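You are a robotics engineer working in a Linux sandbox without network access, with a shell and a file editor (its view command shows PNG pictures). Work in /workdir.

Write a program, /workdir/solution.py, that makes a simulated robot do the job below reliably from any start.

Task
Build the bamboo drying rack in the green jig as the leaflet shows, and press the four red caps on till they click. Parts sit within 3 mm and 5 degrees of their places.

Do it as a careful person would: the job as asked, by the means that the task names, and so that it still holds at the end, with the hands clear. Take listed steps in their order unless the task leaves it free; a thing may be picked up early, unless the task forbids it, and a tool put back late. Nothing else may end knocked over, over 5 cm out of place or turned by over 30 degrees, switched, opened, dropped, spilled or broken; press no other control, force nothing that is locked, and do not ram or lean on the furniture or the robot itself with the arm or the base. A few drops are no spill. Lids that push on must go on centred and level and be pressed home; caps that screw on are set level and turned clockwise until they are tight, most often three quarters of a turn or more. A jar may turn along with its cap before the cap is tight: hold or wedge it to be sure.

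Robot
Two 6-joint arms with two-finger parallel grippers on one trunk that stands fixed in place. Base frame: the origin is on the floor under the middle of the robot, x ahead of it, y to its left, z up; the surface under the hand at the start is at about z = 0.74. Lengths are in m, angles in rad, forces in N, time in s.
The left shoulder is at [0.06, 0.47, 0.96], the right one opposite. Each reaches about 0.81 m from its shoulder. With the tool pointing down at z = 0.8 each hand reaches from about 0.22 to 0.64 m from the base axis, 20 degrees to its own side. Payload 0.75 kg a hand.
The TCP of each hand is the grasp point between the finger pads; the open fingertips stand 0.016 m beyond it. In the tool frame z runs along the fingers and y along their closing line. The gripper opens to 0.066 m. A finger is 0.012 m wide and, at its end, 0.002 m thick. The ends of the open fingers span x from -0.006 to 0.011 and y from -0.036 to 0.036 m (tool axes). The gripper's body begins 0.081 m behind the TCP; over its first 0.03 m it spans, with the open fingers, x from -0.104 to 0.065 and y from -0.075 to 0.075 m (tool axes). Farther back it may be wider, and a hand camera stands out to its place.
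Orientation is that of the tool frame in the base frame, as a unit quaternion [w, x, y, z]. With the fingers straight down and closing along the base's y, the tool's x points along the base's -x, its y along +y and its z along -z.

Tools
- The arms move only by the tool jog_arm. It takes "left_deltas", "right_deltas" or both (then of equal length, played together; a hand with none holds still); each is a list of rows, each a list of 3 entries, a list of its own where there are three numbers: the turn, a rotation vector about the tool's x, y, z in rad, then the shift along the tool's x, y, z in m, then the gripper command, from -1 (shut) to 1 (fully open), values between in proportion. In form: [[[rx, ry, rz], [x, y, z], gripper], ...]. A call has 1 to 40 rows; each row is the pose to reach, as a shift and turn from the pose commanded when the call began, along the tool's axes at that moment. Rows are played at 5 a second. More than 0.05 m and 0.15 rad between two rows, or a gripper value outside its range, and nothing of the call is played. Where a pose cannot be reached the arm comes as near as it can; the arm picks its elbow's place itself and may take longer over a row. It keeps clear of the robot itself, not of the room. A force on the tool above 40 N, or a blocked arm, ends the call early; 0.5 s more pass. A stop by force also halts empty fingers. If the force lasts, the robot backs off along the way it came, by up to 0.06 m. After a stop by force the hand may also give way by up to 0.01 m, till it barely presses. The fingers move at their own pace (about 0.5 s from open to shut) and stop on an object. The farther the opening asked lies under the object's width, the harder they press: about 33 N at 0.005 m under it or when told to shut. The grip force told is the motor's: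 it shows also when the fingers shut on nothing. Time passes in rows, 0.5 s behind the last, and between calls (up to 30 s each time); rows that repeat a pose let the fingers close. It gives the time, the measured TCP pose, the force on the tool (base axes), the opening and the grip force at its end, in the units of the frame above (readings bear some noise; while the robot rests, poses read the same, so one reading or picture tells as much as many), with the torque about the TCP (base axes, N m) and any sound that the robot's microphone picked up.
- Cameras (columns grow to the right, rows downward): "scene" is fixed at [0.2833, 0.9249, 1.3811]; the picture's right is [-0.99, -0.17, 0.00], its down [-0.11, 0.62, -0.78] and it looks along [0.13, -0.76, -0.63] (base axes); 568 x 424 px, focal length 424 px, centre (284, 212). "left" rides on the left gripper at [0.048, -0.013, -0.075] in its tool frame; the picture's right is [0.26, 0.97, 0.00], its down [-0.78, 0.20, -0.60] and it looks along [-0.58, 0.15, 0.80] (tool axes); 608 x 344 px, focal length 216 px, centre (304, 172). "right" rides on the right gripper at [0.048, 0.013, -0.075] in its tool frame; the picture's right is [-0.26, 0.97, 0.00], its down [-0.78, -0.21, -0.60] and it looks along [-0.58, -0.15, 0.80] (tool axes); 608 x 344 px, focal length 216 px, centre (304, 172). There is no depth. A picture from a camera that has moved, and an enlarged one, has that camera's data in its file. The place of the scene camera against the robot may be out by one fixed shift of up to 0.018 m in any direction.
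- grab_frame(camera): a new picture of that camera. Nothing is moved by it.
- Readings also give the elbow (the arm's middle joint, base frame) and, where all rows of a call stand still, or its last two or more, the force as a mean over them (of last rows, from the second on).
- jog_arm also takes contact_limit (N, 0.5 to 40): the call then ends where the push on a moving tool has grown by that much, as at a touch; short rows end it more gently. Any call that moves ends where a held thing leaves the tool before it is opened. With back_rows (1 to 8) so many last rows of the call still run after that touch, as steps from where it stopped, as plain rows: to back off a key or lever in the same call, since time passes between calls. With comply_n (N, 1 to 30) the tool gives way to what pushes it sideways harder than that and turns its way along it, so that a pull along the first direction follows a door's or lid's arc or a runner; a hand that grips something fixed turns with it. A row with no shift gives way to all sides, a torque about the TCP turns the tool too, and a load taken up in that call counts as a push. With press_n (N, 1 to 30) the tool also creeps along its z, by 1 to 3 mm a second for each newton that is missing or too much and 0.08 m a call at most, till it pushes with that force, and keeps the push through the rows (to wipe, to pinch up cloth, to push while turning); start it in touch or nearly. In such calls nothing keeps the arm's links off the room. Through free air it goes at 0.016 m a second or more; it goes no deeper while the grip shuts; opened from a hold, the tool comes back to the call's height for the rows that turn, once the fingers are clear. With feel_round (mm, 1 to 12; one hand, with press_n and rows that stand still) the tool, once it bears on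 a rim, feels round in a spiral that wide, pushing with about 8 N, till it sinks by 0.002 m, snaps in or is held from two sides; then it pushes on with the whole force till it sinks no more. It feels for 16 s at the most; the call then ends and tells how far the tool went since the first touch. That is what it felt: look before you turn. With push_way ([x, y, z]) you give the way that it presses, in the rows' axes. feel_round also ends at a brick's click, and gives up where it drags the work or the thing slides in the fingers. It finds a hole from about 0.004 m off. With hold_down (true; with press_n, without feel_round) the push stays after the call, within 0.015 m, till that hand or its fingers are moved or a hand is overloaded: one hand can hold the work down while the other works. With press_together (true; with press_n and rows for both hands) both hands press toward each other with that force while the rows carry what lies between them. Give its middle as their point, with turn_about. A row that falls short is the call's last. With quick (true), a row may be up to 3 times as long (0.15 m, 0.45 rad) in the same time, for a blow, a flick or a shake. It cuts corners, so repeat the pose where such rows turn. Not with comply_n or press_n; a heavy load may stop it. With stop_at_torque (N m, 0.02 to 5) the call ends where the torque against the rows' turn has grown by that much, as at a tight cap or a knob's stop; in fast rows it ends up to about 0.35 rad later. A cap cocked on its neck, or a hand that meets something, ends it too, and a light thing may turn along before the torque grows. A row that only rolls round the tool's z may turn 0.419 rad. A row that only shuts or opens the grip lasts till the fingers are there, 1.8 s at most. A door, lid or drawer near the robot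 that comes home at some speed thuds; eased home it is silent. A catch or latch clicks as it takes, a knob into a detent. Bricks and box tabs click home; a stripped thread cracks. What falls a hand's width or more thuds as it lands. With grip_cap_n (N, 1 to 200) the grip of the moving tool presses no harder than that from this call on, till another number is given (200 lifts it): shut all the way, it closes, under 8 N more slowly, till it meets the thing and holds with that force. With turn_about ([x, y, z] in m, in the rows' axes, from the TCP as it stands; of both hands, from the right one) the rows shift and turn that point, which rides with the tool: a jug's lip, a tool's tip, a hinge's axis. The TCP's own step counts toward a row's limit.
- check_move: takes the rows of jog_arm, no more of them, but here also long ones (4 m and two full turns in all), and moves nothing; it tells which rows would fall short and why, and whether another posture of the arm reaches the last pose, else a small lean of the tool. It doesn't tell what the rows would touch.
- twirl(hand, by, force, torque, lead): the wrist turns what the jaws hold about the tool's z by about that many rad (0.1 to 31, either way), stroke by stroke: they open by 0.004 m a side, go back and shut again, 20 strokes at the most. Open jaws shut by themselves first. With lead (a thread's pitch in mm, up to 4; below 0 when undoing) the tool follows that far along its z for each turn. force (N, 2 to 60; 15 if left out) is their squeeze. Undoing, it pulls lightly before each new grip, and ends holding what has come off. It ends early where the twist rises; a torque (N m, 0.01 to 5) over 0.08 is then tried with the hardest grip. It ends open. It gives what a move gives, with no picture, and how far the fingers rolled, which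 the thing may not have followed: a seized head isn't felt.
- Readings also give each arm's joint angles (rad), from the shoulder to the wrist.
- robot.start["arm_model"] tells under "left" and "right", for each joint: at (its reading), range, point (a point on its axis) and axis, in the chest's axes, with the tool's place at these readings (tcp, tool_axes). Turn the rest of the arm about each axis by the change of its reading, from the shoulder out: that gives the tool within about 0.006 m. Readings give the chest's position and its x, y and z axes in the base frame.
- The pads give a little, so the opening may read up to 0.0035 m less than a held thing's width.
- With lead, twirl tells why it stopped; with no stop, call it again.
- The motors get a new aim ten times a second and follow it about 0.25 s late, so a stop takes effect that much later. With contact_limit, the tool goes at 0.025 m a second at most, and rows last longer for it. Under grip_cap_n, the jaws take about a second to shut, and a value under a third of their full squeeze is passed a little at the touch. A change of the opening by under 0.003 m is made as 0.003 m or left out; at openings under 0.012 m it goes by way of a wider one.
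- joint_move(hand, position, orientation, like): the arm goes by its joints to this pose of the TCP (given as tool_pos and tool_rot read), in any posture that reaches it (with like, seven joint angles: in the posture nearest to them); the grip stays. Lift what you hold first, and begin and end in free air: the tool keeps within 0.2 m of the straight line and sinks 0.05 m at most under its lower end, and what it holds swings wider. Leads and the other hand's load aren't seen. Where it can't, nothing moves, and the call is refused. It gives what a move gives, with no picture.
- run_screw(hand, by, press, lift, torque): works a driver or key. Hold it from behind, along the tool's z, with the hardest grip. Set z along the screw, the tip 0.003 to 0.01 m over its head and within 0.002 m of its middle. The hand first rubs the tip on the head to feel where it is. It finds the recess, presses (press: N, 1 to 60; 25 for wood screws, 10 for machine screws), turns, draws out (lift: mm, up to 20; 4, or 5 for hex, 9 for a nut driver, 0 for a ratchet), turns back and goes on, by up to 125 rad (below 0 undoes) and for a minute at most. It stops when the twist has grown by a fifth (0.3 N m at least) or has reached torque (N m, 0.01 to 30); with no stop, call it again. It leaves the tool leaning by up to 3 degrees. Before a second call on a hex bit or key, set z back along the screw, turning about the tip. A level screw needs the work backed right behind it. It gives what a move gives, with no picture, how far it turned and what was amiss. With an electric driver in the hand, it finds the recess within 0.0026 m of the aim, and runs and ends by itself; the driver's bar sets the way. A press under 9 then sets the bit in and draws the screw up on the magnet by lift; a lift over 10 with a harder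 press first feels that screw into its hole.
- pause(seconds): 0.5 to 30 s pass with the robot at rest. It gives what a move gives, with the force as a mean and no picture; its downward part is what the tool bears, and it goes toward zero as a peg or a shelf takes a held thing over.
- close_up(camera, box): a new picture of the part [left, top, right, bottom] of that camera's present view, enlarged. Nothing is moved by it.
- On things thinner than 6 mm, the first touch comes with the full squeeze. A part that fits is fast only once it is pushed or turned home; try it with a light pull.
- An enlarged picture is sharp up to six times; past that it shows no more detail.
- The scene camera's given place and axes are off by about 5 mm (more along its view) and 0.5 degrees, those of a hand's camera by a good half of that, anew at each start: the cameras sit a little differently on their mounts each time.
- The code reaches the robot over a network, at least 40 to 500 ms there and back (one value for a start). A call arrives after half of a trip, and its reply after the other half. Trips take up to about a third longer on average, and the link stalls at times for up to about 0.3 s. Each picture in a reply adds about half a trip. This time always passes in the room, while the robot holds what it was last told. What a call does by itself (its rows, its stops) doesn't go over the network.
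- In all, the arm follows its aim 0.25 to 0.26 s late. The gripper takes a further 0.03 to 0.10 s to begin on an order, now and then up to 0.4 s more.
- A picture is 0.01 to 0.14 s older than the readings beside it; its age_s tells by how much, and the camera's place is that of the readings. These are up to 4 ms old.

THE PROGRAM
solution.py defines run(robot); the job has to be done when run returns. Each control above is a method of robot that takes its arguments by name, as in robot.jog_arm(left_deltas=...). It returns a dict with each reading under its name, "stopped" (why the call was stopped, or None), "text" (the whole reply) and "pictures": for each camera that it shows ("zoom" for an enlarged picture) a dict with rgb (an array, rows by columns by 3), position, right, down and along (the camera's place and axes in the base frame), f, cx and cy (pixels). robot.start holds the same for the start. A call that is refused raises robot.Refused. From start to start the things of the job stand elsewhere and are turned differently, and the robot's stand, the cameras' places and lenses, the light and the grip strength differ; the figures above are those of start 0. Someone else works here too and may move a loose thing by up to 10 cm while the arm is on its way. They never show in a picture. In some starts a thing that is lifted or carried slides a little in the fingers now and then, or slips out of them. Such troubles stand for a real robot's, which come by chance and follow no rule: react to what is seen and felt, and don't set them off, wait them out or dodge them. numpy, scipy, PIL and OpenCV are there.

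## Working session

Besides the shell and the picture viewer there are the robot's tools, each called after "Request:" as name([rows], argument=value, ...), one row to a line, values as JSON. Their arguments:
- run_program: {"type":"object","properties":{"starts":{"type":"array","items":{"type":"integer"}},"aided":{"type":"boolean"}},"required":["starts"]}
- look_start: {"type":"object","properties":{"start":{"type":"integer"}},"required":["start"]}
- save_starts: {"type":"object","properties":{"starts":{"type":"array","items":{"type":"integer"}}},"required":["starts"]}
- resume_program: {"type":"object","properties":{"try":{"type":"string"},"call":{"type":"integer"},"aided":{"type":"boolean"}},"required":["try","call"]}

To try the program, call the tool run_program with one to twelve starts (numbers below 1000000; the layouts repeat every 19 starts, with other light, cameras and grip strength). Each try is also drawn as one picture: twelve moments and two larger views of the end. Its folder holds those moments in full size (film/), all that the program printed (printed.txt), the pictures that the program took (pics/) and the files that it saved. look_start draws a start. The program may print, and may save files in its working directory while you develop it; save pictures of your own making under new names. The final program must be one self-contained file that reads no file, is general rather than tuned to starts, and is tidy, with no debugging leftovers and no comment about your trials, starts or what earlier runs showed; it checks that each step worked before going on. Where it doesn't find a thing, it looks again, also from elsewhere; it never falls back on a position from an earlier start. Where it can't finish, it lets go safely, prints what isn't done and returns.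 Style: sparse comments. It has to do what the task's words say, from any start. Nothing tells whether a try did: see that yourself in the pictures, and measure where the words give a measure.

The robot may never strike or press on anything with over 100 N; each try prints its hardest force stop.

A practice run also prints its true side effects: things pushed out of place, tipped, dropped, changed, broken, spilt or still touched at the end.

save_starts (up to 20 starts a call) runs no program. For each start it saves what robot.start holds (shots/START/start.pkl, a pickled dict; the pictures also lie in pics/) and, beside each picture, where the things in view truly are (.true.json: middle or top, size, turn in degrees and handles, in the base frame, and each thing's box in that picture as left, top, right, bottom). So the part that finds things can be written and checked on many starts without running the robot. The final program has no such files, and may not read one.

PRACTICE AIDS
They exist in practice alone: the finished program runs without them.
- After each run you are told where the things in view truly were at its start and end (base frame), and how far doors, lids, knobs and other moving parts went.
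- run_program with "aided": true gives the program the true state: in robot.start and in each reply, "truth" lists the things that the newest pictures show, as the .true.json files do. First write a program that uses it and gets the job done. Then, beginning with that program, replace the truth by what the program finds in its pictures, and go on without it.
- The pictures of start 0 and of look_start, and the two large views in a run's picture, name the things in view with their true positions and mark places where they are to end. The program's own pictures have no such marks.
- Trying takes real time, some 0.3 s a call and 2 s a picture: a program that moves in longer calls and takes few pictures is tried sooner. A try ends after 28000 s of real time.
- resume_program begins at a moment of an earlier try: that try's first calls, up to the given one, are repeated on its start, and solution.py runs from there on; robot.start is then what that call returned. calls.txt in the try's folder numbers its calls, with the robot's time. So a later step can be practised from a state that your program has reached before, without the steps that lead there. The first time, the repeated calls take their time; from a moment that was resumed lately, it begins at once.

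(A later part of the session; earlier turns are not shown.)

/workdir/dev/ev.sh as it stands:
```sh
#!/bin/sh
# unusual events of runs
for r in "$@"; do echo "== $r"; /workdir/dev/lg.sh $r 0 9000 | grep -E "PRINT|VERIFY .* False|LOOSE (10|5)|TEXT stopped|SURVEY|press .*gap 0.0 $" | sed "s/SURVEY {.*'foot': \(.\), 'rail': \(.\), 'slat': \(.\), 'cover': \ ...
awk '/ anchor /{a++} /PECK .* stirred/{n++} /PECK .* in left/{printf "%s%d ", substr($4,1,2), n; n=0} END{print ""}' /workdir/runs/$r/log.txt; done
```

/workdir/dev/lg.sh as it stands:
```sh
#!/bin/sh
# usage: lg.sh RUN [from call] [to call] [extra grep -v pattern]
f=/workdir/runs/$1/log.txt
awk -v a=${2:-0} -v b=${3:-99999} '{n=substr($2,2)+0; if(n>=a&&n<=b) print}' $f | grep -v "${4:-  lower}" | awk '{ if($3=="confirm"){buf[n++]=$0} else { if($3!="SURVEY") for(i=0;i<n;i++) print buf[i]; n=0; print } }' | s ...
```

Request:
run_program(starts=[151,2001,2002,2003,2004,2005,2006,2007], aided=true)

```text
start 151: the program ran to its end; ended at 1672 s after 1202 calls; force stops 0; side effects: none; picture: runs/054_start151/film.png
truly, at the start (base frame, m): dowelled foot middle [0.679, 0.225, 0.767], turned -9.0 degrees; notched rail middle [0.456, 0.362, 0.748], turned -5.0 degrees; green cover strip middle [0.483, 0.47, 0.756], turned -4.0 degrees; dowelled foot middle [0.609, -0.056, 0.767], turned -4.0 degrees; notched rail middle [0.48, 0.417, 0.748], turned -1.0 degrees; green cover strip middle [0.511, 0.584, 0.744], turned -6.0 degrees; bamboo slat middle [0.439, -0.039, 0.756], turned -6.0 degrees; bamboo slat middle [0.441, -0.092, 0.756], turned 2.0 degrees; bamboo slat middle [0.449, -0.15, 0.756], turned 2.0 degrees; bamboo slat middle [0.479, -0.203, 0.756], turned 0.0 degrees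; bamboo slat middle [0.469, -0.267, 0.756], turned 1.0 degrees; dowel cap middle [0.653, 0.089, 0.749], turned 77.0 degrees; dowel cap middle [0.63, -0.321, 0.749], turned -67.0 degrees; dowel cap middle [0.639, -0.372, 0.749], turned -104.0 degrees; dowel cap middle [0.716, -0.19, 0.749], turned -35.0 degrees; red cracker pack middle [0.41, -0.375, 0.75], turned -2.0 degrees
truly, at the end (base frame, m): dowelled foot middle [0.459, 0.286, 0.779], turned 90.0 degrees; notched rail middle [0.384, 0.164, 0.778], turned -90.0 degrees; green cover strip middle [0.534, 0.164, 0.79], turned -90.0 degrees; dowelled foot middle [0.459, 0.042, 0.779], turned 90.0 degrees; notched rail middle [0.534, 0.164, 0.778], turned -90.0 degrees; green cover strip middle [0.384, 0.164, 0.79], turned -90.0 degrees; bamboo slat middle [0.46, 0.248, 0.782], turned 0.0 degrees; bamboo slat middle [0.459, 0.207, 0.782], turned 0.0 degrees; bamboo slat middle [0.459, 0.164, 0.782], turned 0.0 degrees; bamboo slat middle [0.46, 0.122, 0.782], turned -1.0 degrees; bamboo slat middle [0.459, 0.08, 0.782], turned 0.0 degrees; dowel cap middle [0.534, 0.286, 0.803], turned 51.0 degrees; dowel cap middle [0.534, 0.042, 0.803], turned 17.0 degrees; dowel cap middle [0.384, 0.042, 0.803], turned -63.0 degrees; dowel cap middle [0.384, 0.287, 0.803], turned 73.0 degrees; yellow cracker pack middle [0.41, -0.465, 0.75], turned 2.0 degrees
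truly, parts that move: noodle cracker box inner wall turns from 90 (shut) to 0 (open) degrees: -0 at the start, -0 to -0 on the way, -0 at the end
1672 The rack is built.
cpu 120

start 2001: the program ran to its end; ended at 1830 s after 1293 calls; force stops 0; side effects: none; picture: runs/054_start2001/film.png
truly, at the start (base frame, m): dowelled foot middle [0.51, 0.135, 0.767], turned 10.0 degrees; notched rail middle [0.394, 0.366, 0.748], turned 0.0 degrees; green cover strip middle [0.415, 0.469, 0.756], turned 1.0 degrees; dowelled foot middle [0.601, 0.266, 0.767], turned 165.0 degrees; notched rail middle [0.383, 0.418, 0.748], turned 1.0 degrees; green cover strip middle [0.419, 0.538, 0.756], turned 11.0 degrees; bamboo slat middle [0.399, -0.028, 0.754], turned -3.0 degrees; bamboo slat middle [0.36, -0.077, 0.756], turned -2.0 degrees; bamboo slat middle [0.469, -0.154, 0.752], turned 3.0 degrees; bamboo slat middle [0.359, -0.216, 0.756], turned -1.0 degrees; bamboo slat middle [0.438, -0.287, 0.752], turned -4.0 degrees; dowel cap middle [0.619, -0.077, 0.749], turned 89.0 degrees; dowel cap middle [0.492, -0.225, 0.749], turned -139.0 degrees; dowel cap middle [0.61, 0.075, 0.749], turned -43.0 degrees; dowel cap middle [0.627, -0.026, 0.749], turned 143.0 degrees; red cracker pack middle [0.31, -0.375, 0.75], turned -2.0 degrees
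truly, at the end (base frame, m): dowelled foot middle [0.361, 0.043, 0.779], turned 90.0 degrees; notched rail middle [0.285, 0.166, 0.778], turned -90.0 degrees; green cover strip middle [0.285, 0.165, 0.79], turned -90.0 degrees; dowelled foot middle [0.359, 0.287, 0.779], turned -90.0 degrees; notched rail middle [0.435, 0.165, 0.778], turned -90.0 degrees; green cover strip middle [0.435, 0.165, 0.79], turned -90.0 degrees; bamboo slat middle [0.358, 0.25, 0.782], turned 0.0 degrees; bamboo slat middle [0.36, 0.208, 0.782], turned 0.0 degrees; bamboo slat middle [0.359, 0.166, 0.782], turned 180.0 degrees; bamboo slat middle [0.36, 0.124, 0.782], turned 0.0 degrees; bamboo slat middle [0.36, 0.081, 0.782], turned 0.0 degrees; dowel cap middle [0.286, 0.043, 0.803], turned 107.0 degrees; dowel cap middle [0.434, 0.287, 0.803], turned -80.0 degrees; dowel cap middle [0.284, 0.287, 0.803], turned -87.0 degrees; yellow cracker pack middle [0.31, -0.465, 0.75], turned 2.0 degrees; red cracker pack middle [0.31, -0.375, 0.75], turned -2.0 degrees
170 Trouble: the left arm stopped.
457 Trouble: a rail has been moved.
799 Trouble: the right arm stopped.
945 Trouble: the left arm stopped.
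1830 The rack is built.
cpu 173

start 2002: the program ran to its end; ended at 1639 s after 1193 calls; force stops 0; side effects: none; picture: runs/054_start2002/film.png
truly, at the start (base frame, m): dowelled foot middle [0.614, 0.13, 0.767], turned 167.0 degrees; notched rail middle [0.442, 0.322, 0.748], turned -1.0 degrees; green cover strip middle [0.435, 0.437, 0.756], turned 0.0 degrees; dowelled foot middle [0.713, -0.276, 0.767], turned -4.0 degrees; notched rail middle [0.42, 0.385, 0.748], turned 5.0 degrees; green cover strip middle [0.466, 0.535, 0.744], turned 0.0 degrees; bamboo slat middle [0.392, -0.091, 0.756], turned 6.0 degrees; bamboo slat middle [0.404, -0.148, 0.756], turned -1.0 degrees; bamboo slat middle [0.405, -0.2, 0.756], turned 0.0 degrees; bamboo slat middle [0.364, -0.247, 0.754], turned 1.0 degrees; bamboo slat middle [0.446, -0.301, 0.754], turned 0.0 degrees; dowel cap middle [0.639, -0.241, 0.749], turned -11.0 degrees; dowel cap middle [0.534, -0.162, 0.749], turned -163.0 degrees; dowel cap middle [0.539, -0.37, 0.749], turned 46.0 degrees; dowel cap middle [0.671, -0.097, 0.749], turned 159.0 degrees; red cracker pack middle [0.36, -0.425, 0.75], turned -2.0 degrees
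truly, at the end (base frame, m): dowelled foot middle [0.409, -0.008, 0.779], turned -90.0 degrees; notched rail middle [0.335, 0.114, 0.778], turned -90.0 degrees; green cover strip middle [0.485, 0.114, 0.79], turned -90.0 degrees; dowelled foot middle [0.409, 0.236, 0.779], turned 90.0 degrees; notched rail middle [0.485, 0.114, 0.778], turned -90.0 degrees; green cover strip middle [0.335, 0.114, 0.79], turned -90.0 degrees; bamboo slat middle [0.409, 0.198, 0.782], turned 0.0 degrees; bamboo slat middle [0.41, 0.156, 0.782], turned 0.0 degrees; bamboo slat middle [0.41, 0.114, 0.782], turned 0.0 degrees; bamboo slat middle [0.408, 0.072, 0.782], turned 0.0 degrees; bamboo slat middle [0.409, 0.03, 0.782], turned 180.0 degrees; dowel cap middle [0.334, -0.008, 0.803], turned 23.0 degrees; dowel cap middle [0.334, 0.237, 0.803], turned -140.0 degrees; dowel cap middle [0.484, 0.236, 0.803], turned -88.0 degrees; yellow cracker pack middle [0.36, -0.515, 0.75], turned 2.0 degrees; red cracker pack middle [0.36, -0.425, 0.75], turned -2.0 degrees
1639 The rack is built.
cpu 120

start 2003: the program ran to its end; ended at 1348 s after 1039 calls; force stops 0; side effects: none; picture: runs/054_start2003/film.png
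truly, at the start (base frame, m): dowelled foot middle [0.629, 0.348, 0.767], turned 4.0 degrees; notched rail middle [0.469, 0.52, 0.748], turned 6.0 degrees; green cover strip middle [0.433, 0.648, 0.756], turned 1.0 degrees; dowelled foot middle [0.578, 0.003, 0.767], turned 28.0 degrees; notched rail middle [0.46, 0.574, 0.748], turned 0.0 degrees; green cover strip middle [0.469, 0.726, 0.75], turned 0.0 degrees; bamboo slat middle [0.405, 0.108, 0.756], turned 0.0 degrees; bamboo slat middle [0.405, 0.054, 0.756], turned 0.0 degrees; bamboo slat middle [0.405, 0.0, 0.756], turned 0.0 degrees; bamboo slat middle [0.391, -0.055, 0.756], turned 7.0 degrees; bamboo slat middle [0.405, -0.108, 0.756], turned 0.0 degrees; dowel cap middle [0.404, 0.146, 0.749], turned 91.0 degrees; dowel cap middle [0.634, 0.17, 0.749], turned -1.0 degrees; dowel cap middle [0.323, -0.163, 0.749], turned 75.0 degrees; dowel cap middle [0.548, -0.171, 0.749], turned 88.0 degrees; red cracker pack middle [0.36, -0.225, 0.75], turned -2.0 degrees
truly, at the end (base frame, m): dowelled foot middle [0.41, 0.192, 0.779], turned 90.0 degrees; notched rail middle [0.485, 0.314, 0.778], turned -90.0 degrees; green cover strip middle [0.484, 0.314, 0.79], turned -90.0 degrees; dowelled foot middle [0.409, 0.437, 0.779], turned 90.0 degrees; notched rail middle [0.334, 0.315, 0.778], turned -90.0 degrees; green cover strip middle [0.334, 0.315, 0.79], turned -90.0 degrees; bamboo slat middle [0.41, 0.398, 0.782], turned 0.0 degrees; bamboo slat middle [0.41, 0.356, 0.782], turned 0.0 degrees; bamboo slat middle [0.411, 0.315, 0.782], turned 0.0 degrees; bamboo slat middle [0.409, 0.273, 0.782], turned 180.0 degrees; bamboo slat middle [0.41, 0.231, 0.782], turned 0.0 degrees; dowel cap middle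 [0.484, 0.437, 0.803], turned -169.0 degrees; dowel cap middle [0.334, 0.437, 0.803], turned 71.0 degrees; dowel cap middle [0.485, 0.192, 0.803], turned 70.0 degrees; dowel cap middle [0.335, 0.193, 0.803], turned 59.0 degrees; noodle cracker box right front ear middle [0.324, -0.466, 0.741], turned to -0.0 degrees (shut 90.0, open 0.0)
truly, parts that move: noodle cracker box right front ear turns from 90 (shut) to 0 (open) degrees: -0 at the start, -0 to -0 on the way, -0 at the end; noodle cracker box front wall turns from 90 (shut) to 0 (open) degrees: -0 at the start, -0 to -0 on the way, -0 at the end
1348 The rack is built.
cpu 112

start 2004: the program ran to its end; ended at 1521 s after 1091 calls; force stops 0; side effects: none; picture: runs/054_start2004/film.png
truly, at the start (base frame, m): dowelled foot middle [0.618, 0.14, 0.767], turned 21.0 degrees; notched rail middle [0.494, 0.33, 0.748], turned -1.0 degrees; green cover strip middle [0.435, 0.437, 0.756], turned 0.0 degrees; dowelled foot middle [0.618, -0.098, 0.767], turned 18.0 degrees; notched rail middle [0.453, 0.39, 0.748], turned 3.0 degrees; green cover strip middle [0.436, 0.485, 0.756], turned 4.0 degrees; bamboo slat middle [0.385, -0.09, 0.756], turned -1.0 degrees; bamboo slat middle [0.408, -0.146, 0.756], turned 1.0 degrees; bamboo slat middle [0.408, -0.201, 0.756], turned 1.0 degrees; bamboo slat middle [0.403, -0.254, 0.756], turned 4.0 degrees; bamboo slat middle [0.463, -0.307, 0.756], turned 4.0 degrees; dowel cap middle [0.666, -0.322, 0.749], turned -45.0 degrees; dowel cap middle [0.543, 0.113, 0.749], turned 81.0 degrees; dowel cap middle [0.544, -0.225, 0.749], turned 40.0 degrees; dowel cap middle [0.626, -0.261, 0.749], turned 19.0 degrees; red cracker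 pack middle [0.36, -0.425, 0.75], turned -2.0 degrees
truly, at the end (base frame, m): dowelled foot middle [0.409, -0.008, 0.779], turned 90.0 degrees; notched rail middle [0.334, 0.114, 0.778], turned -90.0 degrees; green cover strip middle [0.334, 0.114, 0.79], turned -90.0 degrees; dowelled foot middle [0.41, 0.237, 0.779], turned 90.0 degrees; notched rail middle [0.484, 0.114, 0.778], turned -90.0 degrees; green cover strip middle [0.484, 0.114, 0.79], turned -90.0 degrees; bamboo slat middle [0.409, 0.198, 0.782], turned 0.0 degrees; bamboo slat middle [0.409, 0.157, 0.782], turned 0.0 degrees; bamboo slat middle [0.41, 0.115, 0.782], turned 0.0 degrees; bamboo slat middle [0.41, 0.073, 0.782], turned -180.0 degrees; bamboo slat middle [0.41, 0.03, 0.782], turned 0.0 degrees; dowel cap middle [0.334, -0.008, 0.803], turned -3.0 degrees; dowel cap middle [0.485, 0.237, 0.803], turned 48.0 degrees; dowel cap middle [0.335, 0.237, 0.803], turned 69.0 degrees; dowel cap middle [0.484, -0.008, 0.803], turned 62.0 degrees; yellow cracker pack middle [0.36, -0.515, 0.75], turned 2.0 degrees
896 Trouble: a slat has been moved.
1521 The rack is built.
cpu 128

start 2005: the program ran to its end; ended at 1972 s after 1320 calls; force stops 0; side effects: none; picture: runs/054_start2005/film.png
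truly, at the start (base frame, m): dowelled foot middle [0.449, 0.424, 0.767], turned 99.0 degrees; notched rail middle [0.412, 0.361, 0.748], turned 1.0 degrees; green cover strip middle [0.466, 0.493, 0.756], turned 4.0 degrees; dowelled foot middle [0.564, -0.044, 0.767], turned -8.0 degrees; notched rail middle [0.638, 0.348, 0.748], turned 89.0 degrees; green cover strip middle [0.412, 0.581, 0.751], turned 8.0 degrees; bamboo slat middle [0.422, -0.057, 0.756], turned 0.0 degrees; bamboo slat middle [0.405, -0.096, 0.756], turned 0.0 degrees; bamboo slat middle [0.388, -0.153, 0.756], turned 2.0 degrees; bamboo slat middle [0.41, -0.205, 0.756], turned -5.0 degrees; bamboo slat middle [0.417, -0.298, 0.751], turned -7.0 degrees; dowel cap middle [0.382, -0.015, 0.749], turned 179.0 degrees; dowel cap middle [0.57, -0.191, 0.749], turned -26.0 degrees; dowel cap middle [0.619, -0.12, 0.749], turned -156.0 degrees; dowel cap middle [0.627, -0.227, 0.749], turned -23.0 degrees; red cracker pack middle [0.36, -0.375, 0.75], turned -2.0 degrees
truly, at the end (base frame, m): dowelled foot middle [0.409, 0.042, 0.779], turned 90.0 degrees; notched rail middle [0.484, 0.164, 0.778], turned -90.0 degrees; green cover strip middle [0.484, 0.164, 0.79], turned -90.0 degrees; dowelled foot middle [0.409, 0.287, 0.779], turned -90.0 degrees; notched rail middle [0.334, 0.164, 0.778], turned 90.0 degrees; green cover strip middle [0.334, 0.164, 0.79], turned -90.0 degrees; bamboo slat middle [0.41, 0.248, 0.782], turned 0.0 degrees; bamboo slat middle [0.41, 0.206, 0.782], turned 0.0 degrees; bamboo slat middle [0.411, 0.164, 0.782], turned 0.0 degrees; bamboo slat middle [0.411, 0.123, 0.782], turned 0.0 degrees; bamboo slat middle [0.41, 0.081, 0.782], turned 0.0 degrees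; dowel cap middle [0.484, 0.287, 0.803], turned -145.0 degrees; dowel cap middle [0.334, 0.287, 0.803], turned -54.0 degrees; dowel cap middle [0.484, 0.042, 0.803], turned -15.0 degrees; yellow cracker pack middle [0.36, -0.465, 0.75], turned 2.0 degrees; red cracker pack middle [0.36, -0.375, 0.75], turned -2.0 degrees
247 Trouble: a foot has been moved.
356 Trouble: the fingers did not get round a foot.
532 Trouble: the left arm stopped.
1972 The rack is built.
cpu 172

start 2006: the program ran to its end; ended at 1488 s after 1057 calls; force stops 0; side effects: none; picture: runs/054_start2006/film.png
truly, at the start (base frame, m): dowelled foot middle [0.633, 0.24, 0.767], turned -175.0 degrees; notched rail middle [0.41, 0.32, 0.748], turned -3.0 degrees; green cover strip middle [0.435, 0.437, 0.756], turned 0.0 degrees; dowelled foot middle [0.563, 0.126, 0.767], turned 180.0 degrees; notched rail middle [0.41, 0.38, 0.748], turned -5.0 degrees; green cover strip middle [0.436, 0.491, 0.756], turned 4.0 degrees; bamboo slat middle [0.405, -0.092, 0.756], turned 0.0 degrees; bamboo slat middle [0.386, -0.149, 0.756], turned 5.0 degrees; bamboo slat middle [0.405, -0.2, 0.756], turned 0.0 degrees; bamboo slat middle [0.402, -0.266, 0.756], turned 0.0 degrees; bamboo slat middle [0.38, -0.312, 0.756], turned 2.0 degrees; dowel cap middle [0.628, -0.124, 0.749], turned -136.0 degrees; dowel cap middle [0.47, -0.05, 0.749], turned -128.0 degrees; dowel cap middle [0.583, -0.199, 0.749], turned -103.0 degrees; dowel cap middle [0.597, -0.263, 0.749], turned 68.0 degrees
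truly, at the end (base frame, m): dowelled foot middle [0.409, 0.237, 0.779], turned 90.0 degrees; notched rail middle [0.335, 0.114, 0.778], turned -90.0 degrees; green cover strip middle [0.333, 0.114, 0.79], turned -90.0 degrees; dowelled foot middle [0.409, -0.008, 0.779], turned -90.0 degrees; notched rail middle [0.485, 0.114, 0.778], turned -90.0 degrees; green cover strip middle [0.484, 0.114, 0.79], turned -90.0 degrees; bamboo slat middle [0.41, 0.198, 0.782], turned 0.0 degrees; bamboo slat middle [0.409, 0.156, 0.782], turned 0.0 degrees; bamboo slat middle [0.409, 0.114, 0.782], turned 0.0 degrees; bamboo slat middle [0.409, 0.072, 0.782], turned 180.0 degrees; bamboo slat middle [0.408, 0.031, 0.782], turned 0.0 degrees; dowel cap middle [0.334, 0.237, 0.803], turned -110.0 degrees; dowel cap middle [0.484, 0.237, 0.803], turned -149.0 degrees; dowel cap middle [0.484, -0.008, 0.803], turned -60.0 degrees; dowel cap middle [0.334, -0.008, 0.803], turned 118.0 degrees; yellow cracker pack middle [0.36, -0.515, 0.75], turned 2.0 degrees
1488 The rack is built.
cpu 125

start 2007: the program ran to its end; ended at 1544 s after 1117 calls; force stops 0; side effects: none; picture: runs/054_start2007/film.png
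truly, at the start (base frame, m): dowelled foot middle [0.567, 0.186, 0.767], turned -3.0 degrees; notched rail middle [0.417, 0.329, 0.748], turned 0.0 degrees; green cover strip middle [0.467, 0.434, 0.756], turned 4.0 degrees; dowelled foot middle [0.637, 0.26, 0.767], turned -174.0 degrees; notched rail middle [0.415, 0.371, 0.748], turned 0.0 degrees; green cover strip middle [0.435, 0.493, 0.756], turned 0.0 degrees; bamboo slat middle [0.418, -0.073, 0.756], turned 1.0 degrees; bamboo slat middle [0.463, -0.132, 0.756], turned -3.0 degrees; bamboo slat middle [0.398, -0.191, 0.756], turned -8.0 degrees; bamboo slat middle [0.408, -0.251, 0.756], turned -2.0 degrees; bamboo slat middle [0.424, -0.297, 0.756], turned -2.0 degrees; dowel cap middle [0.599, -0.032, 0.749], turned 80.0 degrees; dowel cap middle [0.593, -0.14, 0.749], turned -95.0 degrees; dowel cap middle [0.556, -0.301, 0.749], turned 124.0 degrees; dowel cap middle [0.564, -0.344, 0.749], turned 44.0 degrees; red cracker pack middle [0.36, -0.425, 0.75], turned -2.0 degrees
truly, at the end (base frame, m): dowelled foot middle [0.409, -0.008, 0.779], turned 90.0 degrees; notched rail middle [0.335, 0.114, 0.778], turned -90.0 degrees; green cover strip middle [0.334, 0.114, 0.79], turned -90.0 degrees; dowelled foot middle [0.409, 0.237, 0.779], turned -90.0 degrees; notched rail middle [0.484, 0.114, 0.778], turned -90.0 degrees; green cover strip middle [0.484, 0.114, 0.79], turned -90.0 degrees; bamboo slat middle [0.409, 0.198, 0.782], turned 0.0 degrees; bamboo slat middle [0.409, 0.157, 0.782], turned 0.0 degrees; bamboo slat middle [0.409, 0.114, 0.782], turned 0.0 degrees; bamboo slat middle [0.41, 0.072, 0.782], turned 180.0 degrees; bamboo slat middle [0.409, 0.031, 0.782], turned 0.0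 degrees; dowel cap middle [0.484, 0.237, 0.803], turned 170.0 degrees; dowel cap middle [0.334, 0.237, 0.803], turned -64.0 degrees; dowel cap middle [0.334, -0.008, 0.803], turned 131.0 degrees; dowel cap middle [0.484, -0.008, 0.803], turned 54.0 degrees; yellow cracker pack middle [0.36, -0.515, 0.75], turned 2.0 degrees
1544 The rack is built.
cpu 121
```

```bash
cd /workdir && dev/ev.sh 054_start151 054_start2001 054_start2002 054_start2003 054_start2004 054_start2005 054_start2006 054_start2007
```

```text
== 054_start151
#84 SURVEY 22524 | #155 LOOSE 5 fit 150 [-1.6 -4.7 -2.1] share 0.72 n 167 | #1202 PRINT The rack is built. | 
ra1 ra2 sl1 sl2 sl1 sl1 sl1 co2 co2 ca4 ca4 ca2 ca2 
== 054_start2001
#79 SURVEY 22524 | #100 TEXT stopped in row 6 (left hand): the held thing left the tool;  | #100 PRINT Trouble: the left arm stopped. | #131 SURVEY 22524 | #285 PRINT Trouble: a rail has been moved. | #320 SURVEY 01524 | #417 VERIFY slat False [2.4 -0.8 0.3] yaw 0.2 | #421 VERIFY slat False [2.4 -0.7 0.2] yaw 0.3 | #528 TEXT stopped in row 5 (right hand): the held thing left the tool;  | #528 PRINT Trouble: the right arm stopped. | #565 SURVEY 00324 | #621 TEXT stopped in row 5 (left hand): the held thing left the tool;  | #621 PRINT Trouble: the left arm stopped. | #657 SURVEY 00324 | #882 VERIFY slat False [2.5 1.1 0.2] yaw -0.3 | #887 VERIFY slat False [2.5 1.2 0.1] yaw -0.2 | #1280 VERIFY slat False [-1.4 0.3 0.5] yaw -0.1 | #1293 PRINT The rack is built. | 
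ra2 ra2 sl1 sl3 sl1 sl1 sl1 co1 co1 ca1 ca2 ca1 ca1 
== 054_start2002
#76 SURVEY 22524 | #101 LOOSE 5 fit 112 [1.6 4.7 -2.7] share 0.93 n 124 | #184 LOOSE 5 fit 213 [0.8 -1.4 1.3] share 0.82 n 156 | #739 VERIFY slat False [-3.6 -0. -0.6] yaw -179.5 | #744 VERIFY slat False [-3.7 -0.6 -0.7] yaw -179.6 | #1180 VERIFY slat False [-1.2 -0.6 0.4] yaw -0.3 | #1193 PRINT The rack is built. | 
ra1 ra1 sl1 sl1 sl2 sl2 sl5 co2 co1 ca2 ca4 ca5 ca2 
== 054_start2003
#82 SURVEY 22524 | #1039 PRINT The rack is built. | 
ra5 ra2 sl1 sl1 sl1 sl2 sl1 co12 co5 ca4 ca3 ca2 ca1 
== 054_start2004
#79 SURVEY 22524 | #124 VERIFY foot False [1.3 0.9 5.2] yaw 2.0 | #637 PRINT Trouble: a slat has been moved. | #673 SURVEY 00124 | #726 VERIFY slat False [2. -0.8 -0.1] yaw 0.3 | #1091 PRINT The rack is built. | 
ra1 ra2 sl3 sl2 sl1 sl1 sl6 co2 co1 ca2 ca4 ca2 ca1 
== 054_start2005
#79 SURVEY 22524 | #141 PRINT Trouble: a foot has been moved. | #177 SURVEY 12524 | #195 PRINT Trouble: the fingers did not get round a foot. | #231 SURVEY 12524 | #292 TEXT stopped in row 9 (left hand): the held thing left the tool;  | #292 PRINT Trouble: the left arm stopped. | #328 SURVEY 12524 | #902 VERIFY slat False [1. 2.2 0.2] yaw -0.0 | #1320 PRINT The rack is built. | 
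ra1 ra2 sl2 sl1 sl1 sl1 sl1 co2 co2 ca2 ca4 ca2 ca1 
== 054_start2006
#77 SURVEY 22524 | #540 VERIFY slat False [-0.9 -1.1 0.3] yaw 179.7 | #545 VERIFY slat False [-1.1 -0.9 -0. ] yaw 179.6 | #632 VERIFY slat False [2.3 0.6 0.3] yaw -0.6 | #1057 PRINT The rack is built. | 
ra1 ra1 sl1 sl1 sl1 sl1 sl4 co2 co1 ca2 ca4 ca2 ca3 
== 054_start2007
#86 SURVEY 22524 | #551 VERIFY slat False [-1.2 -0.3 3.3] yaw 179.3 | #556 VERIFY slat False [-1.7 1.1 3.2] yaw 179.3 | #1100 VERIFY slat False [-0.8 -0.2 0.4] yaw -0.2 | #1100 VERIFY slat False [-0.8 -1. 0.5] yaw -0.1 | #1117 PRINT The rack is built. | 
ra1 ra1 sl1 sl1 sl1 sl1 sl2 sl1 co2 co2 ca2 ca2 ca4 ca2 
```

View /workdir/runs/054_start2001/film.png

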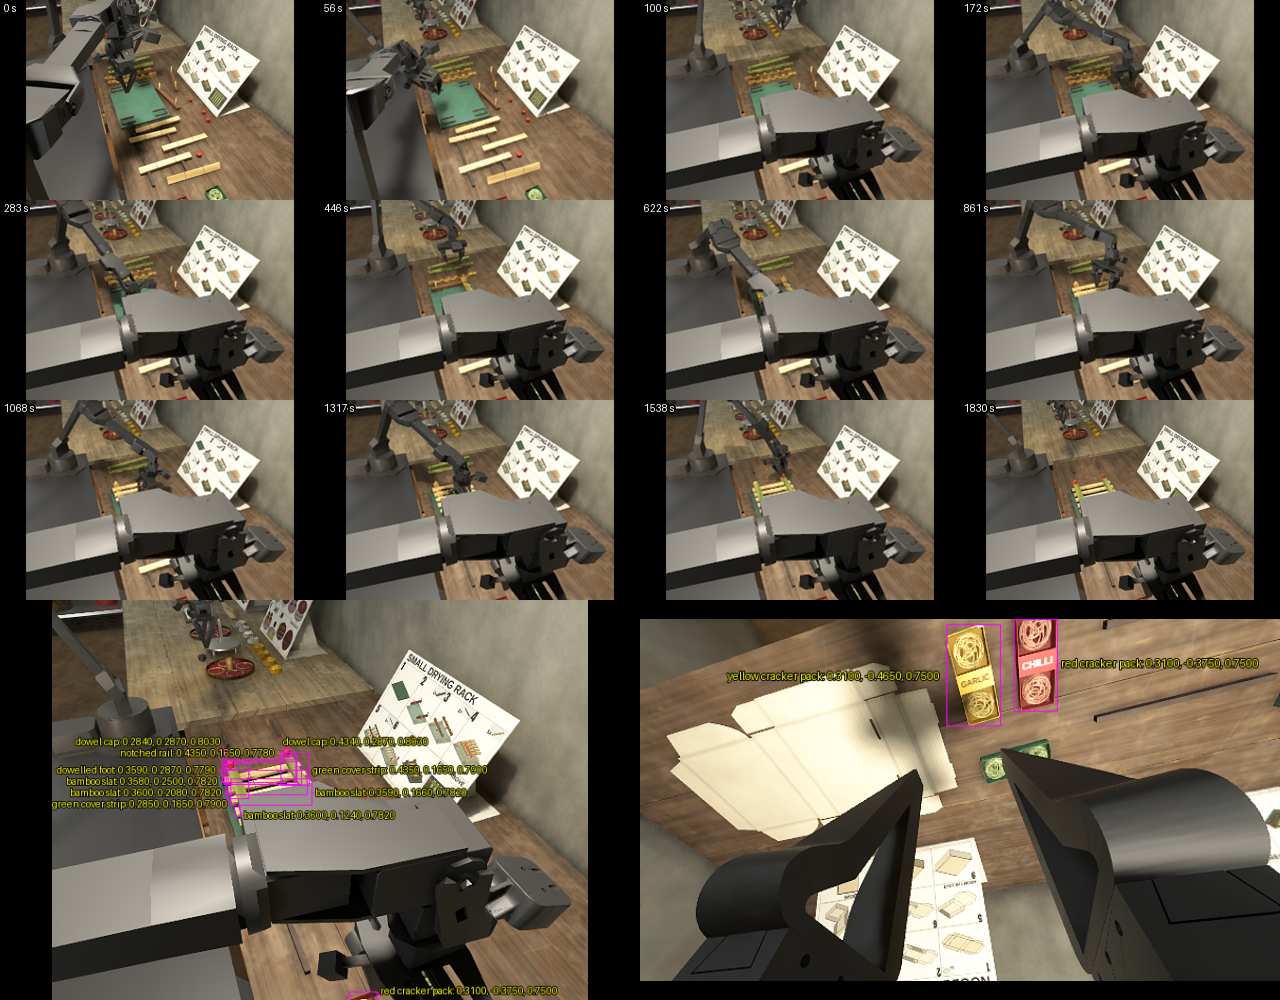

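```bash
cd /workdir && dev/ev.sh 053_start151; cat dev/src/g_bench.py
```

```text
== 053_start151
#84 SURVEY 22524 | #155 LOOSE 5 fit 124 [-1.6 -3.6 -3.1] share 0.74 n 161 | #303 PRINT Trouble: a rail has been moved. | #343 SURVEY 02524 | #435 PRINT Trouble: a rail is out of reach. | #475 SURVEY 01524 | #489 PRINT Trouble: a rail is out of reach. | #529 SURVEY 01524 | #543 PRINT Trouble: a rail is out of reach. | #583 SURVEY 01524 | #597 PRINT Trouble: a rail is out of reach. | #637 SURVEY 01524 | #651 PRINT Trouble: a rail is out of reach. | #691 SURVEY 01524 | #705 PRINT Trouble: a rail is out of reach. | #745 SURVEY 01524 | #759 PRINT Trouble: a rail is out of reach. | #799 SURVEY 01524 | #813 PRINT Trouble: a rail is out of reach. | #853 SURVEY 01524 | #867 PRINT Trouble: a rail is out of reach. | #907 SURVEY 01524 | #921 PRINT Trouble: a rail is out of reach. | #961 SURVEY 01524 | #975 PRINT Trouble: a rail is out of reach. | #1015 SURVEY 01524 | #1029 PRINT Trouble: a rail is out of reach. | #1029 PRINT Stopped: a rail could not be seated. | #1030 PRINT Not in place: rail, slat, slat, slat, slat, slat, cover, cover, cap, cap, cap, cap. | 
ra4 


LOOK_TURNS = [(yaw, lean) for yaw in np.arange(-12, 12) * np.pi / 12 for lean in np.arange(-0.3, 0.65, 0.15)]
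LOOK_ROTATIONS = np.array([tool_turn(*turn) for turn in LOOK_TURNS])
LOOK_SIGHTS = unit(np.array([(x, y, 1) for x in (-0.15, -0.3, -0.5, -0.8) for y in (-0.4, 0, 0.4)]))


class Bench(Eyes):
    """Keeps track of the parts."""

    def __init__(self, robot):
        super().__init__(robot)
        self.parts = []
        self.bearers = {}
        self.views = []
        self.missed = []

    @property
    def clear_height(self):
        return self.table + 0.125

    def things(self, *without):
        return [(JIG, self.jig)] + [(part.shape, part.T) for part in self.parts if part not in without]

    def placed(self, kind):
        return [part for part in self.parts if part.kind == kind and part.placed]

    def loose(self, kind):
        return [part for part in self.parts if part.kind == kind and not part.placed]

    def on_jig(self, T):
        return (np.abs(apply(inv(self.jig), T[:3, 3])) < JIG.bounds[1])[:2].all()

    def lookout(self, arm, points, side, distance, yaw, earlier):
        """The best tool pose to see the points from: about that far to that side, and away from the earlier views."""
        first, lens = self.robot.start["pictures"][arm.hand], arm.lens()
        centre, size = np.array([first["cx"], first["cy"]]), np.array(first["rgb"].shape[1::-1])
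        free = unhidden(lens, OPEN, first["f"], centre, size)
        turn, sight, far = (a.ravel() for a in np.meshgrid(np.arange(len(LOOK_TURNS)), np.arange(len(LOOK_SIGHTS)),
                                                           [0.85, 1, 1.2, 1.5, 1.9]))
        T = np.tile(np.eye(4), (len(turn), 1, 1))
        T[:, :3, :3] = R = LOOK_ROTATIONS[turn]
        back = -np.einsum("nij,nj->ni", R, LOOK_SIGHTS[sight])
        T[:, :3, 3] = p = points.mean(0) + back * distance * far[:, None] - R @ lens[:3, 3]
        effort = arm.effort(T)
        fine = np.isfinite(effort) & (p[:, 2] > self.table + 0.115) & (arm.side * p[:, 1] > -0.2)
        fine &= (p[:, 0] > 0.18) & (p[:, 0] < self.jig[0, 3] + 0.2)
        T, turn, back, far, effort = T[fine], turn[fine], back[fine], far[fine], effort[fine]
        X = apply(inv(lens), (points - T[:, None, :3, 3]) @ T[:, :3, :3])
        uv = (first["f"] * X[..., :2] / np.maximum(X[..., 2:], 1e-3) + centre).astype(int)
        inside = ((uv > 8) & (uv < size - 8)).all(-1)
        uv *= inside[..., None]
        shown = (inside & (free[uv[..., 1], uv[..., 0]] > 0)).mean(1)
        yaws, leans = np.array(LOOK_TURNS)[turn].T
        cost = 1.2 * np.log(far) + 2 * norm(back - unit(np.array(side)), axis=1) - 5 * shown + 0.1 * effort
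        cost += 0.25 * np.abs(wrap(yaws - yaw)) + 0.2 * np.abs(leans)
        for view in earlier:
            cost += 3 * np.exp(-(norm(back - unit(view.T[:3, 3] - points.mean(0)), axis=1) / 0.3) ** 2)
        for i in np.argsort(cost)[:200]:
            if arm.posture(T[i]) is not None:
                return T[i]
        raise Trouble("a place is out of sight")

    def look(self, arm, points, side=(0, 0, 1), distance=0.22, yaw=None, earlier=()):
        self.take_over(arm)
        goal = self.lookout(arm, points, side, distance, heading(arm.tool) + np.pi if yaw is None else yaw, earlier)
        arm.opening = OPEN
        self.travel(arm, goal, self.clear_height)
        return self.frame(arm, points, 22)

    def look_twice(self, arm, points, across, distance, yaw=None):
        first = self.look(arm, points, [0, 0, 1] - 0.35 * across, distance, yaw)
        return [first, self.look(arm, points, [0, 0, 1] + 0.35 * across, distance, yaw, [first])]

    def look_down(self, x, y, half, arm=None):
        arm = arm or self.arms["left" if y > 0 else "right"]
        steps = np.linspace(-half, half, 6)
        points = np.array([(x + dx, y + dy, self.table + 0.01) for dx in steps for dy in steps])
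        return self.look(arm, points, distance=2.4 * half, yaw=0)

    def scan(self, wide):
        """Pictures of the whole table and their chart; places that the fingers hid are looked at again."""
        x, y = self.jig[:2, 3]
        columns = np.array([0.56, 0.33, 0.11, -0.11, -0.33, -0.56] if wide else [0.44, 0.22, 0, -0.22, -0.44])
        rows = (-0.07, 0.08, 0.23) if wide else (-0.01, 0.2)
        views = [self.look_down(x + dx, y + dy, 0.14)
                 for i, dy in enumerate(columns) for dx in rows[::(-1) ** i]]
        chart = Chart((x - 0.24, y - 0.68), (0.64, 1.32), self.table + 0.014, 0.003)
        for view in views:
            chart.add(view)
        wanted = (np.abs(chart.points[..., :2] - [x + 0.09, y]) < [0.21, 0.52]).all(-1)
        for _ in range(4):
            blind = cv2.blur((wanted & (chart.weight < 0.05)).astype(np.float32), (15, 15))
            if blind.max() < 0.05:
                break
            spot = chart.points.reshape(-1, 3)[blind.argmax()]
            wanted &= norm(chart.points - spot, axis=-1) > 0.04
            with suppress(Trouble):
                views.append(self.look_down(*spot[:2], 0.08))
                chart.add(views[-1])
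        return views, chart

    def misses(self, part):
        """How often a close look has found no such part at that place on the table."""
        return sum(kind == part.kind and overlap(T, part.T, kind) and not self.on_jig(T) for kind, T in self.missed)

    def list_parts(self, kind, guesses, views, most_misses):
        """Adds the parts that the views bear out; those that lie tipped, or where none was found before, come last."""
        def suspicion(part):
            return abs(quarters(part.T)) + 2 * self.misses(part)

        wanted = COUNTS[kind] - len(self.placed(kind))
        for guess in guesses:
            if sum(not suspicion(part) for part in self.loose(kind)) == wanted:
                break
            known = self.placed(kind) + self.loose(kind)
            beyond = guess[0, 3] > self.jig[0, 3] + (0.24 if kind == "slat" else 0.38)
            if beyond or any(overlap(part.T, guess, kind) for part in known):
                continue
            T = confirm(kind, guess, views, self.things(), 1 * MM, (4 if kind in THIN else 1.5) * MM)
            if T is None or any(overlap(part.T, T, kind) for part in known) or self.misses(Part(kind, T)) > most_misses:
                continue
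            if kind != "slat" or self.on_jig(T) or stands_out(views, SHAPES[kind], T, self.things()):
                self.parts.append(Part(kind, T))
        for part in sorted(self.loose(kind), key=suspicion)[wanted:]:
            self.parts.remove(part)

    def caps_on_rack(self, views):
        chart = Chart(self.jig[:2, 3] - [0.13, 0.17], (0.26, 0.34), self.jig[2, 3] + 0.05, 0.003)
        for view in views:
            chart.add(view)
        rack = self.things(*self.placed("foot"))
        return [settled(SHAPES["cap"], T, rack) for T in candidates(chart, "cap", self.table)]

    def survey(self, wide=False, expected=()):
        """Lists the loose parts anew."""
        views, chart = self.scan(wide)
        expected = list(expected) + [(part.kind, part.T) for part in self.parts if not part.placed]
        self.parts = [part for part in self.parts if part.placed]
        for kind, shape in SHAPES.items():
            guesses = [T for name, T in expected if name == kind]
            guesses += [settled(shape, T, self.things()) for T in candidates(chart, kind, self.table)]
            guesses += self.caps_on_rack(views) if kind == "cap" and self.placed("slat") else []
            self.list_parts(kind, guesses, views, np.inf if wide else 1)
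        for kind in THIN:
            level = [part.T for part in self.loose(kind) if (np.abs(part.T[2, :2]) < [0.03, 0.1]).all()]
            self.bearers.setdefault(kind, [T for T in level if T[2, 3] > self.table + 0.008])
        trace("survey", self, chart, views)

    def views_of(self, arm, part, yaw=None):
        shape = part.shape
        points = apply(part.T, np.vstack([shape.core, shape.pegs, shape.bounds, shape.bounds * [1, -1, 1]]))
        across = unit(np.cross([0, 0, 1], part.T[:3, 0]))
        if part.kind == "cap":
            points = part.middle + 0.025 * np.array([(1, 0, 0), (-1, 0, 0), (0, 1, 0), (0, -1, 0), (0, 0, 0)])
        if part.kind == "cap" and quarters(part.T) % 2 == 0:
            across = unit(np.cross([0, 0, 1], part.middle - arm.shoulder))
        self.views = self.look_twice(arm, points, across, 0.2 if shape.length < 0.25 else 0.23, yaw)
        return self.views

    def measure(self, part, views, *guesses, slack=MM):
        for guess in (part.T, *guesses):
            T = confirm(part.kind, guess, views, self.things(part), slack, (1.5 if part.kind == "cap" else 4) * MM)
            if T is not None:
                part.T = T
                return
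        self.missed.append((part.kind, part.T))
        raise Trouble(f"a {part.kind} is not where it was expected")

    def anchor(self, view, *without, held=()):
        """The small shift by which the jig and the rack lie off in this view; the view is corrected by it."""
        riders = [(part.shape, part.T) for part in self.parts if part.placed and part not in without]
        hiding = [(part.shape, part.T) for part in self.parts if not part.placed or part in without] + list(held)
        spread = np.r_[[1.5 * MM] * 3, [0.15 * DEG] * 3]
        fit = Fit(JIG, self.jig, [view], spread, nearby(hiding, self.jig), (4, 2, 1), riders=riders)
        off = fit.T @ inv(self.jig)
        view.T = inv(off) @ view.T
        return off
```

Request:
resume_program(try="053_start151", call=343, aided=true)

```text
start 151: the program ran to its end; ended at 551 s after 0 calls; force stops 0; side effects: none; picture: runs/055_start151/film.png
truly, at the start (base frame, m): dowelled foot middle [0.679, 0.225, 0.767], turned -9.0 degrees; notched rail middle [0.456, 0.362, 0.748], turned -5.0 degrees; green cover strip middle [0.483, 0.47, 0.756], turned -4.0 degrees; dowelled foot middle [0.609, -0.056, 0.767], turned -4.0 degrees; notched rail middle [0.48, 0.417, 0.748], turned -1.0 degrees; green cover strip middle [0.511, 0.584, 0.744], turned -6.0 degrees; bamboo slat middle [0.439, -0.039, 0.756], turned -6.0 degrees; bamboo slat middle [0.441, -0.092, 0.756], turned 2.0 degrees; bamboo slat middle [0.449, -0.15, 0.756], turned 2.0 degrees; bamboo slat middle [0.479, -0.203, 0.756], turned 0.0 degrees; bamboo slat middle [0.469, -0.267, 0.756], turned 1.0 degrees; dowel cap middle [0.653, 0.089, 0.749], turned 77.0 degrees; dowel cap middle [0.63, -0.321, 0.749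], turned -67.0 degrees; dowel cap middle [0.639, -0.372, 0.749], turned -104.0 degrees; dowel cap middle [0.716, -0.19, 0.749], turned -35.0 degrees; red cracker pack middle [0.41, -0.375, 0.75], turned -2.0 degrees
truly, at the end (base frame, m): dowelled foot middle [0.461, 0.287, 0.779], turned 90.0 degrees; notched rail middle [0.456, 0.362, 0.748], turned -5.0 degrees; green cover strip middle [0.483, 0.47, 0.756], turned -4.0 degrees; dowelled foot middle [0.459, 0.044, 0.779], turned 90.0 degrees; notched rail middle [0.549, 0.433, 0.748], turned -4.0 degrees; green cover strip middle [0.511, 0.584, 0.744], turned -6.0 degrees; bamboo slat middle [0.439, -0.039, 0.756], turned -6.0 degrees; bamboo slat middle [0.441, -0.092, 0.756], turned 2.0 degrees; bamboo slat middle [0.449, -0.15, 0.756], turned 2.0 degrees; bamboo slat middle [0.479, -0.203, 0.756], turned 0.0 degrees; bamboo slat middle [0.469, -0.267, 0.756], turned 1.0 degrees; dowel cap middle [0.607, 0.228, 0.749], turned 131.0 degrees; dowel cap middle [0.63, -0.321, 0.749], turned -67.0 degrees; dowel cap middle [0.639, -0.372, 0.749], turned -104.0 degrees; dowel cap middle [0.716, -0.19, 0.749], turned -35.0 degrees; green cracker pack middle [0.565, -0.42, 0.75], turned -87.0 degrees
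Traceback (most recent call last):
  File "solution.py", line 2391, in run
    try: _run(Counting(robot))
         ~~~~^^^^^^^^^^^^^^^^^
  File "solution.py", line 2303, in run
    builder = Builder(robot)
  File "solution.py", line 1768, in __init__
    super().__init__(robot)
    ~~~~~~~~~~~~~~~~^^^^^^^
  File "solution.py", line 1538, in __init__
    super().__init__(robot)
    ~~~~~~~~~~~~~~~~^^^^^^^
  File "solution.py", line 1287, in __init__
    super().__init__(robot)
    ~~~~~~~~~~~~~~~~^^^^^^^
  File "solution.py", line 1112, in __init__
    self.arms = {hand: Arm(robot, hand) for hand in HANDS}
                       ~~~^^^^^^^^^^^^^
  File "solution.py", line 139, in __init__
    self.mount = inv(self.tool0) @ camera_pose(start["pictures"][hand])
                                               ~~~~~~~~~~~~~~~~~^^^^^^
KeyError: 'left'

cpu 0
```

```bash
cd /workdir && cat dev/src/f_calib.py
```

```text
# ---------------------------------------------------------------- looking

FREE_SPREAD = np.r_[[0.03] * 3, [0.1] * 3]
ON_PLATE = np.array([(x, y, 0) for x in np.linspace(-0.09, 0.09, 15) for y in np.linspace(-0.09, 0.09, 15)])
AROUND_PLATE = np.array([(x, y, -PLATE_HEIGHT) for x in np.linspace(-0.14, 0.16, 31) for y in np.linspace(-0.2, 0.2, 41)
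                         if abs(x) > 0.125 or abs(y) > 0.165])


def tool_turn(yaw, lean):
    """Fingers down, leaning toward the heading yaw; the hand's camera looks that way too."""
    return rz(yaw) @ ry(-lean) @ DOWN


class Eyes:
    """Finds the jig, calibrates both arms on it and chooses where to look from."""

    def __init__(self, robot):
        self.robot = robot
        self.arms = {hand: Arm(robot, hand) for hand in HANDS}
        self.table = 0.74
        self.jig = None
        self.sightings = []

    def nearest_arm(self, point):
        return min(self.arms.values(), key=lambda arm: norm(arm.shoulder - point))

    def park(self, arm):
        spot = arm.shoulder + [0.24, arm.side * 0.02, 0.1]
        if norm(arm.tool[:3, 3] - spot) > 0.04:
            self.travel(arm, pose(DOWN, spot), self.table + 0.16)

    def take_over(self, arm):
        self.park(self.arms["right" if arm.hand == "left" else "left"])

    def travel(self, arm, goal, height, pace=0.035):
        """Moves to the goal, no lower than the height on the way."""
        here, goals = arm.tool, []
        if norm(goal[:2, 3] - here[:2, 3]) > 0.03 or norm(rotvec(goal[:3, :3] @ here[:3, :3].T)) > 0.3:
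            goals = [arm.raised(T, height) for T in (here, goal) if T[2, 3] < height - 0.005]
        arm.move(*goals, goal, pace=pace)

    def viewpoint(self, arm, target, yaw, lean, distance, sight):
        """The tool pose from which the camera sees the target in that direction, or None."""
        R = tool_turn(yaw, lean)
        T = pose(R, target - R @ (unit(np.array(sight)) * distance + arm.mount[:3, 3]))
        if T[2, 3] < self.table + 0.11 or not 0.2 < T[0, 3] < self.jig[0, 3] + 0.16 or arm.side * T[1, 3] < -0.12:
            return None
        return T if arm.posture(T) is not None and arm.stretch(T) < arm.span - 0.02 else None

    def frame(self, arm, points, margin=14):
        """A picture enlarged on the points."""
        first = self.robot.start["pictures"][arm.hand]
        size = np.array(first["rgb"].shape[1::-1])
        X = apply(inv(arm.tool @ arm.lens()), points)
        X = X[X[:, 2] > 0.02]
        if not len(X):
            return arm.picture()
        uv = first["f"] * X[:, :2] / X[:, 2:] + [first["cx"], first["cy"]]
        lo, hi = np.clip(uv.min(0) - margin, 0, size), np.clip(uv.max(0) + margin, 0, size)
        share = max(((hi - lo) / size).max(), 0.2)
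        if share > 0.9:
            return arm.picture()
        lo = np.clip((lo + hi - share * size) / 2, 0, size * (1 - share))
        return arm.picture(np.r_[lo, lo + share * size])

    def spot_jig(self, view):
        """How well and where the view shows the plate, whatever its colour cast."""
        found = []
        for view.tint in TINTS:
            chart = Chart((0.0, -0.9), (1.0, 1.8), self.table + PLATE_HEIGHT, 0.008)
            chart.add(view)
            score, turned = chart.rectangles(chart.evidence(PLATE), 0.23, 0.31, 0.03, np.arange(-90, 90, 3) * DEG)
            at = np.unravel_index(score.argmax(), score.shape)
            found.append((score[at], pose(rz(turned[at]), chart.points[at])))
        return max(found, key=lambda f: f[0])

    def find_jig(self):
        best = 0.3
        for arm in self.arms.values():
            for y in (0.15, 0.35, 0):
                self.take_over(arm)
                self.travel(arm, pose(DOWN, (0.3, arm.side * y, self.table + 0.33)), self.table + 0.2)
                score, T = self.spot_jig(arm.picture())
                trace("spot", score, T)
                if score > best:
                    best, self.jig = score, T
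                if best > 0.5:
                    return
        if self.jig is None:
            raise Missing("the green jig was not found")

    def sight_jig(self, view, guess, reaches):
        """Measures the jig's pose in the view, and the camera's colour cast on its plate and the table around it."""
        colour = view.sample(apply(guess, ON_PLATE)).clip(1)
        if len(colour) < 30:
            return None
        view.tint = PLATE_COLOUR / np.median(colour / colour[:, 1:2], axis=0)
        fit = Fit(JIG, guess, [view], FREE_SPREAD, reaches=reaches)
        if fit.share < 0.6 or fit.support < 100:
            return None
        colour = view.sample(apply(fit.T, AROUND_PLATE)) * view.tint + 8
        if len(colour) > 100:
            view.tint[0] *= np.clip(TABLE_REDNESS / np.median(colour[:, 0] / colour[:, 1]), 0.95, 1.05)
        floor = np.diag(np.r_[[0.15 * MM] * 3, [0.03 * DEG] * 3] ** 2)
        return view, inv(view.T) @ fit.T, np.linalg.cholesky(np.linalg.inv(fit.covariance + floor)).T

    def adjust(self):
        """Solves for the jig's pose and both arms' errors from all sightings."""
        arms = list(self.arms.values())

        def unpack(v):
            cals = {arm.hand: CAL_MEAN + CAL_SPREAD * v[4 + 16 * i:20 + 16 * i] for i, arm in enumerate(arms)}
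            return pose(rz(v[3] / 100), v[:3] / 100), cals

        def misses(v):
            jig, cals = unpack(v)
            out = [v[4:]]
            for view, seen, weight in self.sightings:
                cal = cals[view.arm.hand]
                e = weight @ untwist(inv(jig) @ view.tool(cal) @ view.arm.lens(cal) @ seen)
                out.append(e * (1 + e @ e / 25) ** -0.25)
            return np.concatenate(out)

        v = np.concatenate([100 * self.jig[:3, 3], [100 * heading(self.jig)]]
                           + [(arm.cal - CAL_MEAN) / CAL_SPREAD for arm in arms])
        result = least_squares(misses, v, max_nfev=8, ftol=1e-3)
        self.jig, cals = unpack(result.x)
        for arm in arms:
            arm.cal = cals[arm.hand]
            arm.tint = np.median([view.tint for view, *_ in self.sightings if view.arm is arm] or [arm.tint], axis=0)
        self.table = self.jig[2, 3] - PLATE_HEIGHT
        trace("adjust", self, result)

    def calibration_poses(self, arm, count):
        random = np.random.default_rng(0)
        options = []
        for _ in range(1500):
            yaw, lean = -arm.side * random.uniform(-0.6, 2.0), random.uniform(-0.45, 0.6)
            target = apply(self.jig, np.r_[random.uniform(-0.04, 0.04, 2), 0])
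            distance, sight = random.uniform(0.22, 0.55), (-0.42, random.uniform(-0.1, 0.1), 0.9)
            T = self.viewpoint(arm, target, yaw, lean, distance, sight)
            if T is not None:
                options.append((T, arm.posture(T) * [2, 1.5, 1.5, 1.5, 1, 0.7], norm(T[:3, 3] - target)))
            if len(options) == 120:
                break
        if not options:
            raise Trouble("the jig is out of sight")
        chosen = [min(options, key=lambda o: abs(o[2] - 0.3) + norm(rotvec(o[0][:3, :3] @ DOWN)) / 5)]
        while len(chosen) < count:
            chosen.append(max(options, key=lambda o: min(norm(o[1] - c[1]) for c in chosen) / (0.15 + o[2])))
        tour = [chosen.pop(0)]
        while chosen:
            tour.append(chosen.pop(int(np.argmin([norm(c[1] - tour[-1][1]) for c in chosen]))))
        return [T for T, _, _ in tour]

    def calibrate(self):
        corners = np.array([(x, y, 0) for x in (-0.115, 0.115) for y in (-0.155, 0.155)])
        views = []
        for arm in sorted(self.arms.values(), key=lambda a: norm(a.shoulder - self.jig[:3, 3])):
            self.take_over(arm)
            seen = 0
            for T in self.calibration_poses(arm, 12):
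                self.travel(arm, T, self.table + 0.12)
                view = self.frame(arm, apply(self.jig, corners), 14 if seen > 1 else 45)
                views.append(view)
                sighting = self.sight_jig(view, self.jig, (12, 6, 3, 1.5)) if seen else None
                sighting = sighting or self.sight_jig(view, self.spot_jig(view)[1], (25, 15, 8, 4, 2, 1.5))
                if sighting:
                    self.sightings.append(sighting)
                    seen += 1
                    if seen in (1, 2, 4, 7):
                        self.adjust()
            if seen < 4:
                raise Trouble(f"the {arm.hand} camera could not make out the jig")
        self.adjust()
        for view in views:
            view.update()
        self.sightings = [s for s in (self.sight_jig(view, self.jig, (3, 1.5)) for view in views) if s]
        self.adjust()
        for arm in self.arms.values():
            arm.fingers = arm.fingers @ shift(*fingertips([view for view in views if view.arm is arm], arm.lens()))
```

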